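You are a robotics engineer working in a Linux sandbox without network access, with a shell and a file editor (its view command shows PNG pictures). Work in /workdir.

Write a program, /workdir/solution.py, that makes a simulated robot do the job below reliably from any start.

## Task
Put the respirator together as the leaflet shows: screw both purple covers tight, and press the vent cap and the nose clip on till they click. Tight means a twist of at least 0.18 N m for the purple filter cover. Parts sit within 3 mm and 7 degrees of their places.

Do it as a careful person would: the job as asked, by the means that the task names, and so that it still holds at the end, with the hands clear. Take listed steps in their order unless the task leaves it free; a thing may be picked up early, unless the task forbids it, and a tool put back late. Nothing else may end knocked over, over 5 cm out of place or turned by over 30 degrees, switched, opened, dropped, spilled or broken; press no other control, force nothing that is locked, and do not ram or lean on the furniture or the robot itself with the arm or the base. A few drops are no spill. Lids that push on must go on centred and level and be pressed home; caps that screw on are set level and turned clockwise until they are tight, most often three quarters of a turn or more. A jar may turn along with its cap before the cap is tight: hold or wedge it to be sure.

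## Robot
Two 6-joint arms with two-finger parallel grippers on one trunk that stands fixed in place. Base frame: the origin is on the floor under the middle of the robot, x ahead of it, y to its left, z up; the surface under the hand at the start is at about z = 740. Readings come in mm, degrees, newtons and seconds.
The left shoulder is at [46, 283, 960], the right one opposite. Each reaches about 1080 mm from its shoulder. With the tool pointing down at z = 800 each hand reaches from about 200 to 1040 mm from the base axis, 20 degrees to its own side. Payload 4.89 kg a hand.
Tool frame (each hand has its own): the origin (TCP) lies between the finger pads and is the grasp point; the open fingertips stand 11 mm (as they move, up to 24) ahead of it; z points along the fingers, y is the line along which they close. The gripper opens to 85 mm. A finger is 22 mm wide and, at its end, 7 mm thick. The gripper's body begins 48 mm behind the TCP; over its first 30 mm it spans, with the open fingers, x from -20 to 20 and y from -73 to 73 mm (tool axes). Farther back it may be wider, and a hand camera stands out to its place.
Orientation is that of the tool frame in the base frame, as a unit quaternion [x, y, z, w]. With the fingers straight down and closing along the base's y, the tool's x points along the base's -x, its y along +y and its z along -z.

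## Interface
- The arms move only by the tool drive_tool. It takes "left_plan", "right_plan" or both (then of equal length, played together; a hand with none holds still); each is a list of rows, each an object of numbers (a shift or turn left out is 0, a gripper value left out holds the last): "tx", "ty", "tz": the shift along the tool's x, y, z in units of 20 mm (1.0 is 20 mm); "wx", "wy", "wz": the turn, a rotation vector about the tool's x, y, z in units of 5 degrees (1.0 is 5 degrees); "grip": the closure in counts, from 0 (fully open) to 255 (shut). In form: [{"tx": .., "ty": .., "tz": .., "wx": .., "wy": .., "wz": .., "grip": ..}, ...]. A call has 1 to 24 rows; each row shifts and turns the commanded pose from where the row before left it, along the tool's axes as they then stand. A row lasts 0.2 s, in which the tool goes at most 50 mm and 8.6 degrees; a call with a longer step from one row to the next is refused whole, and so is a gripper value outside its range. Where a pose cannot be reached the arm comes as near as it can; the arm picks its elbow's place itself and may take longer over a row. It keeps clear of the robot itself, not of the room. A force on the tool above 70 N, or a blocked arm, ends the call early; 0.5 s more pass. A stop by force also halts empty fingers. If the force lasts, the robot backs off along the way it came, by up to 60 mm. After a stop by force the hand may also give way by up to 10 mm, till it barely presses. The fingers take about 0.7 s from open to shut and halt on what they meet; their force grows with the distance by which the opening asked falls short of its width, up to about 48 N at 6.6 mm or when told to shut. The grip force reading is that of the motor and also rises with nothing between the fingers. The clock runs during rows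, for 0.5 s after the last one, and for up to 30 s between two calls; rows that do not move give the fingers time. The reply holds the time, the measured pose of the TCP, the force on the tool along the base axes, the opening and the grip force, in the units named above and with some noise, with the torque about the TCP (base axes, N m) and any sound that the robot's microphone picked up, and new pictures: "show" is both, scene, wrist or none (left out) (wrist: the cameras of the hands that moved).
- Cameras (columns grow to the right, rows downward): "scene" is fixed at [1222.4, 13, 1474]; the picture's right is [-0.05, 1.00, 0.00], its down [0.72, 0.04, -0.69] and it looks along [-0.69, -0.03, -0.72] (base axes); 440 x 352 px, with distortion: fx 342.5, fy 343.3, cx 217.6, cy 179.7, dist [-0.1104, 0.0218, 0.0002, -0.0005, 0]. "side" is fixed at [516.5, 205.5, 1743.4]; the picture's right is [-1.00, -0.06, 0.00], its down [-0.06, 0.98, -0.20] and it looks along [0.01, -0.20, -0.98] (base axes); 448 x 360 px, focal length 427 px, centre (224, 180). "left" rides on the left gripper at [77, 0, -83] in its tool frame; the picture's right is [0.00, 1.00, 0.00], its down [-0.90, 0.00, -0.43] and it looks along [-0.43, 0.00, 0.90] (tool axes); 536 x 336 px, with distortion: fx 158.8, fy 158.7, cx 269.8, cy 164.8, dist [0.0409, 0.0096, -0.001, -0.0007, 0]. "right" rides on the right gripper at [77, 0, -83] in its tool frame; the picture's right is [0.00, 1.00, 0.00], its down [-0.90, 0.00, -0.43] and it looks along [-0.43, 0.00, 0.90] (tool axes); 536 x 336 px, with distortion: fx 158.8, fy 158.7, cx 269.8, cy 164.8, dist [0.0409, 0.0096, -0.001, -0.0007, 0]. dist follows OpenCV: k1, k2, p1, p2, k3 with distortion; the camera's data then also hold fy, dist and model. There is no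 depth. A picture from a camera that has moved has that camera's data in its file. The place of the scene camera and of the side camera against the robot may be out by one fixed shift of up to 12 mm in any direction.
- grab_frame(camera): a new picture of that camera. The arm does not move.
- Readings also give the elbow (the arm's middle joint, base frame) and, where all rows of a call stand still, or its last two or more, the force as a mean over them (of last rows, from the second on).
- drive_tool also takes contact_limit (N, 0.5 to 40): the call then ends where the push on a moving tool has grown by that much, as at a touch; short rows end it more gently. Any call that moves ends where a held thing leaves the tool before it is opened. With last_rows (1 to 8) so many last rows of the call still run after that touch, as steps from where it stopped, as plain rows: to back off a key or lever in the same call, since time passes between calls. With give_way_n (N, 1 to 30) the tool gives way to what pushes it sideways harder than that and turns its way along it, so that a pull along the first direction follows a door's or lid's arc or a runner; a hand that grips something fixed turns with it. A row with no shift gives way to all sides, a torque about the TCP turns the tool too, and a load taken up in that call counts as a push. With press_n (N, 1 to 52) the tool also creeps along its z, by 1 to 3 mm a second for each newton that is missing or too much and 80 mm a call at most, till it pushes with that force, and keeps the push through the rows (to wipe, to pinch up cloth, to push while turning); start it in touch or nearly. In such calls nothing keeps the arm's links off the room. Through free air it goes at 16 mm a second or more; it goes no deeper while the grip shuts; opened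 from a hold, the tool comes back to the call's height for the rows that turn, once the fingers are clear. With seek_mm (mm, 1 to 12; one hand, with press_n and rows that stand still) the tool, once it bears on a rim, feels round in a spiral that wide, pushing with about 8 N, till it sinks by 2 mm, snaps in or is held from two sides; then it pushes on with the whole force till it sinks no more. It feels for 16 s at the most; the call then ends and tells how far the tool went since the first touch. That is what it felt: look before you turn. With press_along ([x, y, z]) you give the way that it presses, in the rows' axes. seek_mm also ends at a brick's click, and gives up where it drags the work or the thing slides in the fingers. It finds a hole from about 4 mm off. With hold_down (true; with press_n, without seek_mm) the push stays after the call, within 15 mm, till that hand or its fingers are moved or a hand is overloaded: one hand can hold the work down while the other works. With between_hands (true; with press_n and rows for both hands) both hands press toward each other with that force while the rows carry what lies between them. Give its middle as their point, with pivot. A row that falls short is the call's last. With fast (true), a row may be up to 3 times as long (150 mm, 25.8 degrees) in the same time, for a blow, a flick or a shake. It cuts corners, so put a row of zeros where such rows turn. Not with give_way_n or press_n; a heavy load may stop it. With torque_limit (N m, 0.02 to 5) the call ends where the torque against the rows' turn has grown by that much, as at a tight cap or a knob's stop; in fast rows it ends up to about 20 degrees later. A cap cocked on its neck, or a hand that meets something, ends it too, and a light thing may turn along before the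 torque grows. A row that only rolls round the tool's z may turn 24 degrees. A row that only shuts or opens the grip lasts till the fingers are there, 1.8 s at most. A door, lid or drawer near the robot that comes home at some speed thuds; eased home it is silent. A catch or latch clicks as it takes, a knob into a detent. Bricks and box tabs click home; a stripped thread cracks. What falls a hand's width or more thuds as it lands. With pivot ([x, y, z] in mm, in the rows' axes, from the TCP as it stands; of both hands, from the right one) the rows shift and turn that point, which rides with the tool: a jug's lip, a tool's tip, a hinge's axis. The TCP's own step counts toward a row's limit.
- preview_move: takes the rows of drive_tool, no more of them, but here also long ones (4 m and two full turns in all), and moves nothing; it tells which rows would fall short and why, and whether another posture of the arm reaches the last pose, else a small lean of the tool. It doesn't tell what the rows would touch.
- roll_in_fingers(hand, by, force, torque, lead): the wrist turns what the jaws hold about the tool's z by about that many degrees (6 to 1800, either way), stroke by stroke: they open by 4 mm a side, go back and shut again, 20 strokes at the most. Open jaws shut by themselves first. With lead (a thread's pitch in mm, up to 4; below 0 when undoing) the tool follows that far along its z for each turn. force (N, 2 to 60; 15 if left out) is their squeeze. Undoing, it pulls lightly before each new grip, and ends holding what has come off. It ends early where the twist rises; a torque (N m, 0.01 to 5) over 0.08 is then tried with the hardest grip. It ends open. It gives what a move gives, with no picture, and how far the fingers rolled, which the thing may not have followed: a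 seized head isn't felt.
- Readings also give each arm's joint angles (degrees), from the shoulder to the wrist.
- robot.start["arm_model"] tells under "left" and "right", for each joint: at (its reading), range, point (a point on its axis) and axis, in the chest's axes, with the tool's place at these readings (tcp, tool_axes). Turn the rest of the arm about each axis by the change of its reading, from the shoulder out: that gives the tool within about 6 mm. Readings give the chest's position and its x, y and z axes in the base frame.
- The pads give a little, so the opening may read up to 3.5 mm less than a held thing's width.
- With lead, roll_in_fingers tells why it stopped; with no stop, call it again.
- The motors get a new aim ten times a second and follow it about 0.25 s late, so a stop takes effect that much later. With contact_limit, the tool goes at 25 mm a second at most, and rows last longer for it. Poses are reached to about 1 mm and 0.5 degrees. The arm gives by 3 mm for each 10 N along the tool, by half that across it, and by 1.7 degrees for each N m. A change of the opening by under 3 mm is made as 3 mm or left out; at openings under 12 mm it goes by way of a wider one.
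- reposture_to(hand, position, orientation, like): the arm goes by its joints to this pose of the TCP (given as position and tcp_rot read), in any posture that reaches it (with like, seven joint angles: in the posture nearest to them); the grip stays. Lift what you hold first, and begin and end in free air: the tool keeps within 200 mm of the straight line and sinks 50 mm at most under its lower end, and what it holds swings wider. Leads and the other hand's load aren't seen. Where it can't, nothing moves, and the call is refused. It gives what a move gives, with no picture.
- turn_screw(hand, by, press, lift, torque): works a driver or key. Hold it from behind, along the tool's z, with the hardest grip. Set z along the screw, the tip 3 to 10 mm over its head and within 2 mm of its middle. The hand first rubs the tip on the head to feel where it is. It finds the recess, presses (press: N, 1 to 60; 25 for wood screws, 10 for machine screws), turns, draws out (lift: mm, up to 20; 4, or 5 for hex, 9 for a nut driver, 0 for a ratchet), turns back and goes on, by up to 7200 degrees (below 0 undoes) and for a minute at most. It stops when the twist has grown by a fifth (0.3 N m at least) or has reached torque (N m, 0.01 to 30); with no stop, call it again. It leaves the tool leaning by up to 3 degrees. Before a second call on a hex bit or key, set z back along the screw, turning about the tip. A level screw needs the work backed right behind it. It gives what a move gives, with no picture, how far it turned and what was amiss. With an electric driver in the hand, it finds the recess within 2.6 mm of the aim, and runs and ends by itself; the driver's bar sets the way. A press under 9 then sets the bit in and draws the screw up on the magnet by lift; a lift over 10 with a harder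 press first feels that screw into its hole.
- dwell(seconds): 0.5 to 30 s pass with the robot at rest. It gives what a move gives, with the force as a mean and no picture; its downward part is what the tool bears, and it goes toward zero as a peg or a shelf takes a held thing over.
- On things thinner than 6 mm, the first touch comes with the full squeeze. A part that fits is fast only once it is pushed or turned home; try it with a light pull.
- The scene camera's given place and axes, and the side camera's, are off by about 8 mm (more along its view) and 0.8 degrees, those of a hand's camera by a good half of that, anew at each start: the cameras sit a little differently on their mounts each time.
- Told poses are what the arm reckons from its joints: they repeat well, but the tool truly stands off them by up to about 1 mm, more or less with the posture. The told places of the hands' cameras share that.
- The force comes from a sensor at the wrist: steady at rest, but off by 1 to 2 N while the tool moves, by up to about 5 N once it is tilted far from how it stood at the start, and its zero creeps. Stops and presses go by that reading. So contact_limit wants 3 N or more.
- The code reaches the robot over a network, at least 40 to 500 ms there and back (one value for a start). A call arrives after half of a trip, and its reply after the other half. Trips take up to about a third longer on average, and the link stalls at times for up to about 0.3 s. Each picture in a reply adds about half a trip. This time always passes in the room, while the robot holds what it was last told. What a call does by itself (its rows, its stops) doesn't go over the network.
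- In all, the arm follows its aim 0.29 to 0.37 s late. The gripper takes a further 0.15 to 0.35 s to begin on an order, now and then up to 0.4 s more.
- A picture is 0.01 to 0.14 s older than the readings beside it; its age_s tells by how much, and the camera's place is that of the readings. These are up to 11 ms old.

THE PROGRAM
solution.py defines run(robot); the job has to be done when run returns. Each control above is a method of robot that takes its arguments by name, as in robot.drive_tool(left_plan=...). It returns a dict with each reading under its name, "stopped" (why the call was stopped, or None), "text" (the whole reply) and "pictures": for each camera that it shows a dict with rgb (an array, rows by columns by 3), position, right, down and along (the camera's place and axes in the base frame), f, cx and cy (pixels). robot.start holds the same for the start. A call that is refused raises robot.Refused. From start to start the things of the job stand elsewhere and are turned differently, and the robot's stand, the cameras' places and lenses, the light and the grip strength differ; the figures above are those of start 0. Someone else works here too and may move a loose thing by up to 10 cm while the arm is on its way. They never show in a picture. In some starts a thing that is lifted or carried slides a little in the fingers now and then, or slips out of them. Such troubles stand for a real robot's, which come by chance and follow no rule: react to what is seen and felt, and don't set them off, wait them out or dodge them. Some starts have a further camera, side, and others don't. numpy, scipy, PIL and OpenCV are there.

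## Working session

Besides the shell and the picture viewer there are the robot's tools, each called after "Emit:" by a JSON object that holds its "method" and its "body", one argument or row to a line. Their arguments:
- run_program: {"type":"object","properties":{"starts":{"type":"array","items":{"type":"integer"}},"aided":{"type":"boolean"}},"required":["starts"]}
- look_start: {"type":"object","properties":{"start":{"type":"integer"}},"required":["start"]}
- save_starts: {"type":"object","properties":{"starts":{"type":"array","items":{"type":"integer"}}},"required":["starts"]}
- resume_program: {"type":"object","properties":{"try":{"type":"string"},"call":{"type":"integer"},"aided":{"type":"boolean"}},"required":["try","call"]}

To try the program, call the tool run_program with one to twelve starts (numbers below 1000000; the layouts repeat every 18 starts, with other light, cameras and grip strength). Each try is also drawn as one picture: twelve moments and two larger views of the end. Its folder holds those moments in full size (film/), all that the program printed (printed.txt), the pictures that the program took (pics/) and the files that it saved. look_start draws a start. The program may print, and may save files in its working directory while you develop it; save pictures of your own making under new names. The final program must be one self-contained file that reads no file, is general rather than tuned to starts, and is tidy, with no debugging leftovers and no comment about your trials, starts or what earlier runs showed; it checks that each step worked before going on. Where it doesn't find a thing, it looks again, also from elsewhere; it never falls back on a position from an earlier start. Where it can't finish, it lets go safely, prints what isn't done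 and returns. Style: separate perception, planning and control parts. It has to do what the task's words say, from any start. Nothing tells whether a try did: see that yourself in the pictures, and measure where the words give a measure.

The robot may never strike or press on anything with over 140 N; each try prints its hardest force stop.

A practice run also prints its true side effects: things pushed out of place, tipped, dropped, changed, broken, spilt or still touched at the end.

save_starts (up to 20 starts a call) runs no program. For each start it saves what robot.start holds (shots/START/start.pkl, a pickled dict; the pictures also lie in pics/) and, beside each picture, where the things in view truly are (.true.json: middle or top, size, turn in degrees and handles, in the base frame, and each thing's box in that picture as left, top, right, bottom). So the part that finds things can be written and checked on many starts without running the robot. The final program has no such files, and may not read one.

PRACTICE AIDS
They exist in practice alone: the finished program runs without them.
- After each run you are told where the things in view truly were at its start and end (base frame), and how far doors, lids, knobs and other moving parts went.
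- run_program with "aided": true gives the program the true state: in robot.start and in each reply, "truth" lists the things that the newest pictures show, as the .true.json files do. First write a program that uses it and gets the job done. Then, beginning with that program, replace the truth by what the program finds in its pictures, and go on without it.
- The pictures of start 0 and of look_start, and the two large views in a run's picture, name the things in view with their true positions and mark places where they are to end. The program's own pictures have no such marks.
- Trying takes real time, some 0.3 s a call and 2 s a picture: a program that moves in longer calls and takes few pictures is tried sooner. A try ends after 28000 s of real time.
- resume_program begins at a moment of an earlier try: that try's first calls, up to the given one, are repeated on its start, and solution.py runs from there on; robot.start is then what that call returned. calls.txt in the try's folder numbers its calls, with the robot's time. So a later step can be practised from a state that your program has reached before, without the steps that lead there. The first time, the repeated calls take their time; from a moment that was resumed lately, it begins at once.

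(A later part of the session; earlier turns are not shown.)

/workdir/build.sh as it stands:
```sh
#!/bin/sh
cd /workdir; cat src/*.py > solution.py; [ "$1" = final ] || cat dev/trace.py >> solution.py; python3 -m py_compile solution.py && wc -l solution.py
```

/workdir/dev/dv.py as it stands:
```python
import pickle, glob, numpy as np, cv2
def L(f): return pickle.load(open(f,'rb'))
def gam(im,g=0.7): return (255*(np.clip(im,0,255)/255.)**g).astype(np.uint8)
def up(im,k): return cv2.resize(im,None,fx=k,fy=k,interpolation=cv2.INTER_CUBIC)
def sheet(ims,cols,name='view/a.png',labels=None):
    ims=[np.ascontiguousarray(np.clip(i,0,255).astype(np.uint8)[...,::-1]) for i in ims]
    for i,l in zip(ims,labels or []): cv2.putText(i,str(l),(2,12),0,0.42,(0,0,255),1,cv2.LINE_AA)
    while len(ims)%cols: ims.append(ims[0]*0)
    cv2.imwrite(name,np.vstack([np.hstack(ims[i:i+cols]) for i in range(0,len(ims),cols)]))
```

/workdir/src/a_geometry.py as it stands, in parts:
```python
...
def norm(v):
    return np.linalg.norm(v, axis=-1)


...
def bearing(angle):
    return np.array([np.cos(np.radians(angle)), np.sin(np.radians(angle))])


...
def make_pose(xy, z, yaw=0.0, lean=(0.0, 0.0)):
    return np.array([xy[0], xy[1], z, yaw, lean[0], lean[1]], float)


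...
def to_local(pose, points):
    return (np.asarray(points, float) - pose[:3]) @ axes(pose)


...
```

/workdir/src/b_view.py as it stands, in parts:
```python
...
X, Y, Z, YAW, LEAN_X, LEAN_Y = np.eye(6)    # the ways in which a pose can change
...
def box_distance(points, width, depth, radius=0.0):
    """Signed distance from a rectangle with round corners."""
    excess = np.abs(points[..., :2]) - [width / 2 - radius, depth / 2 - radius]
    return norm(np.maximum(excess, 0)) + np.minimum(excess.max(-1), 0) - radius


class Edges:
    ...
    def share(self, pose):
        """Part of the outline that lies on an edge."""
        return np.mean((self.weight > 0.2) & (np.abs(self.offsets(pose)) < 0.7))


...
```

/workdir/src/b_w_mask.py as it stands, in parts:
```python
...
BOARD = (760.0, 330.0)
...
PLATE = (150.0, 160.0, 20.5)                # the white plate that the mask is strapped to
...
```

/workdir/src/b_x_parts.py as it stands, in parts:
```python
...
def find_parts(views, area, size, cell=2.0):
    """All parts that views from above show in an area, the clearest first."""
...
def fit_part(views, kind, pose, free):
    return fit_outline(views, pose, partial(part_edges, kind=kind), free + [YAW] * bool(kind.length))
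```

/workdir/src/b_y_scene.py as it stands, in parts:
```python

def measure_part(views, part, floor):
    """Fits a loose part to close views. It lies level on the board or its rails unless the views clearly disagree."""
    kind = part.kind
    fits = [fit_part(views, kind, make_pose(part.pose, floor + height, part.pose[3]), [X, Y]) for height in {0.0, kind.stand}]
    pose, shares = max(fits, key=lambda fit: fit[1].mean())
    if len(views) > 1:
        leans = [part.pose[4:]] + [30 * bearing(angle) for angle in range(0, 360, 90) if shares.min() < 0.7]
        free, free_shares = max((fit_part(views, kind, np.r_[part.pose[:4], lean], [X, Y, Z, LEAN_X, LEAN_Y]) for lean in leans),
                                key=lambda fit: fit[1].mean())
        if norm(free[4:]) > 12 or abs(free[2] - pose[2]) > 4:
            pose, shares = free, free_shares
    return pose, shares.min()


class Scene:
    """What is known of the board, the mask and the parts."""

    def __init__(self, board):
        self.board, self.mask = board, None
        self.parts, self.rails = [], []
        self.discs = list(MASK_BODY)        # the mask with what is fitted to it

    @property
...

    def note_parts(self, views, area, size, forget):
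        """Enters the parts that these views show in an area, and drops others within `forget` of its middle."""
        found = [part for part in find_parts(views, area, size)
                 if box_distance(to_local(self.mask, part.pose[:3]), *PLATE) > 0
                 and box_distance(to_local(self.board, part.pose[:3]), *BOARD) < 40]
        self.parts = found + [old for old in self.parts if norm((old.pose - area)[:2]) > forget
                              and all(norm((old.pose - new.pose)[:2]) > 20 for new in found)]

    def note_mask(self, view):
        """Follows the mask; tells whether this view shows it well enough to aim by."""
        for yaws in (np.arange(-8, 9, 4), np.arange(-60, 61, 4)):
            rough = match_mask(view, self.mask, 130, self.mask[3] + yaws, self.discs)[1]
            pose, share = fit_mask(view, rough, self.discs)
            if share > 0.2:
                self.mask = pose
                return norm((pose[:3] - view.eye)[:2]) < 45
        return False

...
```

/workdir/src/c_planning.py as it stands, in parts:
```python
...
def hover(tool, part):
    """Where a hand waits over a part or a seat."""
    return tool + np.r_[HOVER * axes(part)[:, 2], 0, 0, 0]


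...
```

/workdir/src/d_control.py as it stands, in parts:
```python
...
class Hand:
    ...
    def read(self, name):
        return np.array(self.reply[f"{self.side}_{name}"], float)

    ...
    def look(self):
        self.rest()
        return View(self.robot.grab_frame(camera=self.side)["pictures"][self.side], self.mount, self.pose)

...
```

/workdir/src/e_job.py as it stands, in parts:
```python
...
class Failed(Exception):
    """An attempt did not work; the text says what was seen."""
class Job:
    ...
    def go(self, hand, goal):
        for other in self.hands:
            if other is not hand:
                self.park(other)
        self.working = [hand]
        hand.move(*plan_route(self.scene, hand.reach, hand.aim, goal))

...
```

```bash
cd /workdir && cat src/e_job.py dev/trace.py dev/load.py dev/pics.py
```

```text
# ======================================================================================
# The job
# ======================================================================================

TRIES = 2
CALIBRATION = ((-155, 250, 0), (-155, 320, 16), (-90, 320, 0), (-90, 250, 12), (0, 250, 0),      # roll, height, slant
               (0, 310, 0), (90, 250, 0), (90, 320, 12), (155, 320, 0), (155, 250, 16))


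class Failed(Exception):
    """An attempt did not work; the text says what was seen."""


class Job:
    def __init__(self, robot):
        self.robot = robot
        self.hands = [Hand(robot, side) for side in ("right", "left")]
        self.working = list(self.hands)     # the hands that are not parked
        self.scene = Scene(make_pose((700, 0), TABLE + BOARD_HEIGHT))

    # ---- Moving about. ----

    def park(self, hand):
        if hand in self.working:
            hand.move(*plan_route(self.scene, hand.reach, hand.aim, plan_parking(hand.reach)))
            self.working.remove(hand)

    def go(self, hand, goal):
        for other in self.hands:
            if other is not hand:
                self.park(other)
        self.working = [hand]
        hand.move(*plan_route(self.scene, hand.reach, hand.aim, goal))

    def look_at(self, hand, point, height=255.0, yaw=None, slant=0.0):
        pose = plan_view(self.scene, hand.reach, point, height, hand.aim[3] if yaw is None else yaw, slant)
        if pose is None:
            raise Failed("no view from above is in reach")
        self.go(hand, pose)
        return hand.look()

    def nearest_hands(self, point):
        return sorted(self.hands, key=lambda hand: norm(point[:2] - hand.reach.base[:2]))

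    # ---- Finding things. ----

    def find_board(self):
        pictures = self.robot.start["pictures"]
        tools = {hand.side: hand.pose for hand in self.hands}
        board = find_board([View(picture, tool=tools.get(name)) for name, picture in pictures.items()])
        if board is None:
            board = find_board([self.look_at(hand, np.array([x, hand.reach.base[1] / 3]), 450, 180)
                                for hand in self.hands for x in (400, 700)])
        if board is None:
            raise Failed("the board is not in sight")
        self.scene.board = board

    def sweep(self, height=300.0):
        """Views of the whole board from above, each with the hand that took it."""
        board, views = self.scene.board, []
        for x in (350, 200, 50, -50, -200, -350):
            hand = self.nearest_hands(to_world(board, [np.sign(x) * 300, 0, 0]))[0]
            views.append((hand, self.look_at(hand, to_world(board, [x, 0, 0]), height, board[3] + 180 * (x < 0))))
        return views

    def calibrate(self, hand):
        scene = self.scene
        for _ in range(3):
            yaws = scene.mask[3] + np.arange(0, 180, 5)
            view = self.look_at(hand, scene.mask, 300)
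            scene.mask = match_mask(view, scene.mask, 130, yaws, scene.discs)[1]
            ahead = hand.reach.heading(scene.mask) + 180
            views = [self.look_at(hand, scene.mask, height, ahead - roll, slant)
                     for roll, height, slant in CALIBRATION[::1 if hand.roll < 0 else -1]]
            mount, mask, shares = calibrate(views, scene.mask, scene.discs)
            scene.mask = max((turned_to(mask, mask[3] + half) for half in (0, 180)),
                             key=lambda pose: sum(pin_contrast(view, pose) for view in views))
            if np.sort(shares)[1] > 0.25:
                hand.mount = mount
                return
        raise Failed(f"the {hand.side} camera does not show the mask clearly")

    def take_stock(self):
        scene = self.scene
        self.find_board()
        views = self.sweep()
        scene.mask = max((match_mask(view, make_pose(view.eye, scene.floor), 150, np.arange(0, 180, 15), scene.discs)
                          for _, view in views), key=lambda match: match[0])[1]
        for hand in sorted(self.hands, key=lambda hand: hand not in self.working):
            self.calibrate(hand)
        for hand, view in views:
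            view.set_mount(hand.mount)
        views = [view for _, view in views]
        scene.board = find_board(views)
        scene.note_parts(views, scene.board, np.add(BOARD, 60), np.inf)
        scene.rails = [part.pose[:2] for part in scene.parts if part.kind.stand]

    def locate_mask(self, hand):
        for height, spin in ((285, 0), (285, 0), (340, 90), (285, 0)):
            view = self.look_at(hand, self.scene.mask, height, hand.aim[3] + spin)
            if self.scene.note_mask(view):
                return view
        raise Failed("the mask is not in sight")

    def locate(self, kind):
        """A loose part of this kind, seen from straight above, with the view."""
        scene = self.scene
        for sweep_height in (None, 300, 360):
            if sweep_height:
                scene.note_parts([view for _, view in self.sweep(sweep_height)], scene.board, np.add(BOARD, 60), np.inf)
            for _ in range(4):
                known = [part for part in scene.parts if part.kind is kind]
                if not known:
                    break
                aim = max(known, key=lambda part: min(part.score, 0.6) - norm(part.pose[:2] - self.working[0].aim[:2]) / 2e4)
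                view = self.look_at(self.choose_hand(aim), aim.pose)
                scene.note_parts([view], aim.pose, (260, 260), 50)
                for part in scene.parts:
                    if part.kind is kind and norm((part.pose - aim.pose)[:2]) < 30:
                        return part, view
        raise Failed(f"no loose {kind.name} is in sight")

    def choose_hand(self, part):
        """The hand that can do most with a part: take it and fit it, or else take it with the least lean."""
        def worth(hand):
            grasp = plan_grasp(self.scene, hand.reach, part, hand.aim[3])
            if grasp is None:
                return -np.inf
            return -abs(grasp[1][4]) + self.fits(hand, self.step, grasp[1])

        return max(self.nearest_hands(part.pose), key=worth)

    def fits(self, hand, step, hold):
        seat = step.seat(self.scene.mask, step.rest)
        return not hold[4] and plan_setting(self.scene, hand.reach, step.kind, seat, hold, 180) is not None

    # ---- Handling parts. ----

    def pick(self, kind):
        """Takes a loose part. Gives the hand and its hold."""
        scene, handling = self.scene, HANDLING[kind]
        part, view = self.locate(kind)
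        hand, views = self.working[0], [view]
        part.pose = measure_part(views, part, scene.floor)[0]
        hand.grip(handling.wide)
        for _ in range(4):
            grasp = plan_grasp(scene, hand.reach, part, hand.aim[3])
            if grasp is None:
                raise Failed(f"the {kind.name} is out of reach")
            tool, hold = grasp
            change = hover(tool, part.pose) - hand.aim
            if len(views) > 1 and norm(change[:3]) < 5 and norm(change[3:]) < 12:
                break
            self.go(hand, hover(tool, part.pose))
            views.append(hand.look())
            part.pose, share = measure_part(views, part, scene.floor)
            if share < 0.4:
                part.score /= 2
                raise Failed(f"the {kind.name} is not where it was")
        way = np.r_[axes(part.pose)[:, 2], 0, 0, 0]
        hand.move(hover(tool, part.pose))
        touched = hand.feel(tool + 6 * way, step=5.0, force=6.0)
        if not touched:
            hand.settle(tool + 6 * way)
            touched = hand.feel(tool) and (hand.pose - tool) @ way > 2
        if touched:
            hand.move(hover(tool, part.pose))
            raise Failed(f"the fingers met something over the {kind.name}")
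        hand.grip(handling.shut)
        hold = np.r_[relative(turned_to(part.pose, tool[3]), hand.pose)[:3] * [1, 0, 1], hold[3:]]
        scene.parts.remove(part)
        hand.move(hover(tool, part.pose), step=20.0)
        return hand, hold

    def ferry(self, hand, kind, hold):
        """Sets a held part down where either hand reaches it well."""
        scene = self.scene
        spot = plan_free_spot(scene, kind, [each.reach for each in self.hands])
        tool = plan_setting(scene, hand.reach, kind, spot, hold, hand.aim[3], any_yaw=True)
        self.go(hand, hover(tool, spot))
        hand.feel(raised(tool, 10), step=5.0, force=6.0) or hand.feel(raised(tool, -4))
        hand.grip(HANDLING[kind].wide)
        hand.move(hover(tool, spot), step=20.0)
        scene.parts.append(Part(kind, turned_to(spot, tool[3])))

    def place(self, hand, step, hold):
        scene, handling = self.scene, HANDLING[step.kind]
        self.locate_mask(hand)
        seat = step.seat(scene.mask, step.rest)
        tool = plan_setting(scene, hand.reach, step.kind, seat, hold, hand.aim[3])
        self.go(hand, hover(tool, seat))
        hand.clicked = False
        first = 26 if step.kind is COVER else 14
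        hand.settle(raised(tool, first))
        hand.feel(raised(tool, -4 * (step.kind is not RING)))
        print("   rests", (hand.pose - tool)[:3].round(1), hand.read("ft_force"))
        if step.kind is COVER:
            print("   turned", hand.screw(handling.loose), hand.pose[2] - tool[2], hand.read("moment"))
            hand.move(hand.pose)
        hand.grip(handling.loose)
        top = step.foot + step.kind.height
        over = make_pose(seat, scene.floor + top + tip_ahead(handling.tamp), hand.aim[3])
        hand.move(raised(over, 18), step=10.0)
        hand.grip(handling.tamp)
        hand.feel(raised(over, -4))
        for force in handling.forces:
            pose = hand.press(force)[0]
            print("   tamp", force, (pose - over)[:3].round(1), hand.clicked)
            if hand.clicked if handling.clicks else pose[2] - over[2] < 1.5:
                break
        hand.move(raised(over, 30), step=10.0)
        scene.note_fitted(step)

    def attempt(self, step):
        self.step = step
        hand, hold = self.pick(step.kind)
        if not self.fits(hand, step, hold):
            self.ferry(hand, step.kind, hold)
            hand, hold = self.pick(step.kind)
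        self.place(hand, step, hold)

    def run(self):
        self.take_stock()
        for step in STEPS:
            for _ in range(TRIES):
                try:
                    self.attempt(step)
                    break
                except Failed as failure:
                    print(failure)
            else:
                return
        self.locate_mask(self.working[0])
        for hand in self.hands:
            self.park(hand)


def run(robot):
    Job(robot).run()


# ---- development harness ----
import pickle, sys, time, traceback
np.set_printoptions(suppress=True, linewidth=200, precision=1)
LOG = []; TRUTH = {}
def _where():
    f = sys._getframe(2); names = []
    while f and len(names) < 8:
        if f.f_code.co_name not in ('look', 'look_at', '_w', '<listcomp>', '<genexpr>', 'run', '_run', 'attempt', '_look'): names.append(f.f_code.co_name)
        f = f.f_back
    return names[0]
def _look(self):
    self.rest(); r = self.robot.grab_frame(camera=self.side); j = JOB[0]
    LOG.append(dict(tag=_where(), side=self.side, pic=r['pictures'][self.side], pose=self.pose, mount=self.mount, truth=r.get('truth'), opening=self.opening,
                    step=STEPS.index(j.step) if getattr(j, 'step', None) else -1, time=self.reply['time'], mask=j.scene.mask, hold=JOB[1], grip=float(self.read('grip_force'))))
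    return View(r['pictures'][self.side], self.mount, self.pose)
Hand.look = _look
JOB = [None, None]
def _trace(cls, name, show):
    inner = getattr(cls, name)
    def _w(self, *a, **k):
        try: r = inner(self, *a, **k)
        except Exception as e:
            print(f'  !{name}: {type(e).__name__} {e}'); raise
        text = show(self, r, *a, **k)
        if text: print(text)
        return r
    setattr(cls, name, _w)
def _pick(j, r, kind):
    h = r[0]; JOB[1] = r[1]
    return f'[{len(LOG)}] t={h.reply["time"]:.0f} pick {kind.name} {h.side} at {h.pose} hold {r[1]} w={h.opening} g={h.read("grip_force")}'
_trace(Job, 'pick', _pick)
_trace(Job, 'calibrate', lambda j, r, h: f'calibrated {h.side} {h.mount} mask {j.scene.mask}')
_trace(Job, 'take_stock', lambda j, r: 'stock ' + ' '.join(f'{p.kind.name.split()[-1]}:{p.score:.2f}' for p in j.scene.parts))
_trace(Job, 'ferry', lambda j, r, *a: f'   ferried to {j.scene.parts[-1].pose}')
_take = Hand._take
def _take2(self, reply):
    heard = [l for l in reply['text'].splitlines() if 'heard' in l]
    s = reply['stopped']
    if heard or (s and 'force on the tool changed' not in s): print('     *', reply['time'], heard, (s or '')[:110])
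    return _take(self, reply)
Hand._take = _take2
def run(robot):
    JOB[0] = Job(robot); t = time.process_time()
    try: JOB[0].run()
    except Exception: traceback.print_exc(file=sys.stdout)
    print('cpu', round(time.process_time() - t), 'pics', len(LOG))
    pickle.dump(dict(start=dict(robot.start), log=LOG), open('data.pkl', 'wb'))
import sys; sys.path.insert(0,'/workdir/dev'); sys.path.insert(0,'/workdir')
from dv import *
import os
for f in sorted(glob.glob('/workdir/src/[abc]*.py')): exec(compile(open(f).read(),f,'exec'))
RUNS=sorted(glob.glob('/workdir/runs/01[45]_start*/data.pkl'))
def tb(d):
    b=[t for t in d['truth'] if 'board' in t['name']][0]; return make_pose(b['centre'],749,b['yaw'])
def tm(d):
    b=[t for t in d['truth'] if 'mask' in t['name']][0]; return make_pose(b['centre'],749,b['yaw'])
def mk(d,e,mount=np.zeros(6)): return View(e['pic'],mount,e['pose']).balance(grid(tb(d),740,310,8).reshape(-1,3))
def mk(d,e,mount=np.zeros(6)): return View(e['pic'],mount,e['pose'])
NAME={'blue':VALVE,'orange':RING,'yellow':CLIP,'silver':CAP,'grey':CARTRIDGE,'white':DISC,'purple':COVER}
def tparts(d): return [(NAME[t['name'].split()[0]],t) for t in d['truth'] if t['name'].split()[0] in NAME and t['name'].endswith(NAME[t['name'].split()[0]].name)]
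np.set_printoptions(suppress=True,linewidth=220,precision=2)
def vw(e): return View(e['pic'],e['mount'],e['pose'])
def tl(e): return tparts(dict(truth=e['truth']))
def draw(v,k,p,half=50,n=300,reach=2.0):
    c=v.project(to_world(p,[0,0,k.height/2])); s=n/(2*half); g=c+(np.dstack(np.meshgrid(np.arange(n),np.arange(n)))-n/2)/s
    im=np.ascontiguousarray(gam(v.sample(g),.6)); e=part_edges(v,p,reach,k); f=lambda a:tuple(((a-c)*s+n/2).round().astype(int).tolist())
    for a,w in zip(e.pixels,e.weight):
        if w>.2: cv2.circle(im,f(a),1,(255,0,0),-1)
    for a in v.project(to_world(p,e.points)): cv2.circle(im,f(a),1,(255,255,0),-1)
    return im
exec(open('dev/load.py').read())
d=L(sys.argv[1]+'/data.pkl'); idx=eval(sys.argv[2]); k=float(sys.argv[3]) if len(sys.argv)>3 else 1
ims=[up(gam(d['log'][i]['pic']['rgb'],.8),k) for i in idx]
sheet(ims,max(1,int(1650/ims[0].shape[1])),labels=[f"{i} {d['log'][i]['tag']} {d['log'][i]['side']} step {d['log'][i]['step']}" for i in idx])
```

```bash
cd /workdir && python3 - <<'E'
import re
p='src/b_y_scene.py'; s=open(p).read()
a=s.index('def measure_part'); b=s.index('class Scene')
s=s[:a]+'''def measure_part(views, part, floor):
    """Fits a loose part to a view from above and any closer ones; None if they disagree.

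    It lies level on the board or on its rails unless the views clearly show otherwise.
    """
    kind = part.kind
    fits = [fit_part(views, kind, make_pose(part.pose, floor + height, part.pose[3]), [X, Y]) for height in {0.0, kind.stand}]
    pose, shares = max(fits, key=lambda fit: fit[1].mean())
    if len(views) == 1:
        return pose
    leans = [part.pose[4:]] + [30 * bearing(angle) for angle in range(0, 360, 90) if shares.min() < 0.7]
    free, free_shares = max((fit_part(views, kind, np.r_[part.pose[:4], lean], [X, Y, Z, LEAN_X, LEAN_Y]) for lean in leans),
                            key=lambda fit: fit[1].mean())
    if (norm(free[4:]) > 16 or abs(free[2] - pose[2]) > 4) and free_shares.min() > max(shares.min() + 0.1, 0.4):
        return free
    (above, _), (close, share) = (fit_part([view], kind, pose, [X, Y]) for view in (views[0], views[-1]))
    return above if share[0] > 0.25 and norm((above - close)[:2]) < 3 else None


'''+s[b:]
a=s.index('    def note_parts'); b=s.index('    def note_mask')
s=s[:a]+'''    def note_parts(self, views, area, size, forget):
        """Enters the parts that these views show in an area; within `forget` of its middle they replace all others."""
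        def apart(part, others):
            return all(norm((part.pose - other.pose)[:2]) > 20 for other in others)

        found = [part for part in find_parts(views, area, size)
                 if box_distance(to_local(self.mask, part.pose[:3]), *PLATE) > 0
                 and box_distance(to_local(self.board, part.pose[:3]), *BOARD) < (80 if part.score > 0.55 else 0)]
        near = [part for part in found if norm((part.pose - area)[:2]) < forget]
        self.parts = near + [part for part in self.parts if norm((part.pose - area)[:2]) >= forget and apart(part, near)]
        self.parts += [part for part in found if part.score > 0.6 and apart(part, self.parts)]

'''+s[b:]
open(p,'w').write(s)
p='src/e_job.py'; s=open(p).read()
s=s.replace("part.pose = measure_part(views, part, scene.floor)[0]","part.pose = measure_part(views, part, scene.floor)")
s=s.replace('''            part.pose, share = measure_part(views, part, scene.floor)
            if share < 0.4:
                part.score /= 2
                raise Failed(f"the {kind.name} is not where it was")
''','''            pose = measure_part(views, part, scene.floor)
            if pose is None:
                part.score /= 2
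                raise Failed(f"the {kind.name} is not where it was")
            part.pose = pose
''')
s=s.replace('''        hand.clicked = False
''','''        hand.look()
        hand.clicked = False
''')
s=s.replace('''        self.go(hand, hover(tool, spot))
''','''        self.go(hand, hover(tool, spot))
        hand.look()
''')
s=s.replace("TRIES = 2","TRIES = 3")
open(p,'w').write(s)
E
./build.sh; cat dev/t_lay.py; cat dev/dv.py
```

```text
1200 solution.py
exec(open('dev/load.py').read())
from tru import truth
ims=[]
for s in range(18):
    d=dict(truth=truth(s)); B=tb(d); im=np.full((230,420,3),255,np.uint8); f=lambda p:tuple((to_local(B,np.r_[p[:2],749])[:2]*[.5,-.5]+[210,125]).round().astype(int).tolist())
    cv2.rectangle(im,(20,43),(400,207),(120,200,200),1); M=tm(d)
    cv2.polylines(im,[np.array([f(p) for p in to_world(M,PLATE_OUTLINE[0])])],True,(0,0,0))
    for x,y,z,r in MASK_BODY[4:]: cv2.circle(im,f(to_world(M,[x,y,0])),int(r/2),(90,90,90),1)
    for k,t in tparts(d):
        col={VALVE:(0,100,255),RING:(255,128,0),CLIP:(200,200,0),CAP:(160,160,160),CARTRIDGE:(80,80,80),DISC:(210,210,210),COVER:(160,0,200)}[k]
        cv2.fillPoly(im,[np.array([f(p) for p in to_world(make_pose(t['centre'],749,t['yaw']),k.outline()[0])])],col)
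    for t in [t for t in d['truth'] if t['name']=='leaflet']: cv2.polylines(im,[np.array([f(p) for p in to_world(make_pose(t['centre'],749,t['yaw']),rounded(*t['size'][:2],1,0)[0])])],True,(255,0,0))
    ims.append(im)
sheet(ims,3,labels=list(range(18)))
import pickle, glob, numpy as np, cv2
def L(f): return pickle.load(open(f,'rb'))
def gam(im,g=0.7): return (255*(np.clip(im,0,255)/255.)**g).astype(np.uint8)
def up(im,k): return cv2.resize(im,None,fx=k,fy=k,interpolation=cv2.INTER_CUBIC)
def sheet(ims,cols,name='view/a.png',labels=None):
    ims=[np.ascontiguousarray(np.clip(i,0,255).astype(np.uint8)[...,::-1]) for i in ims]
    for i,l in zip(ims,labels or []): cv2.putText(i,str(l),(2,12),0,0.42,(0,0,255),1,cv2.LINE_AA)
    while len(ims)%cols: ims.append(ims[0]*0)
    cv2.imwrite(name,np.vstack([np.hstack(ims[i:i+cols]) for i in range(0,len(ims),cols)]))
```

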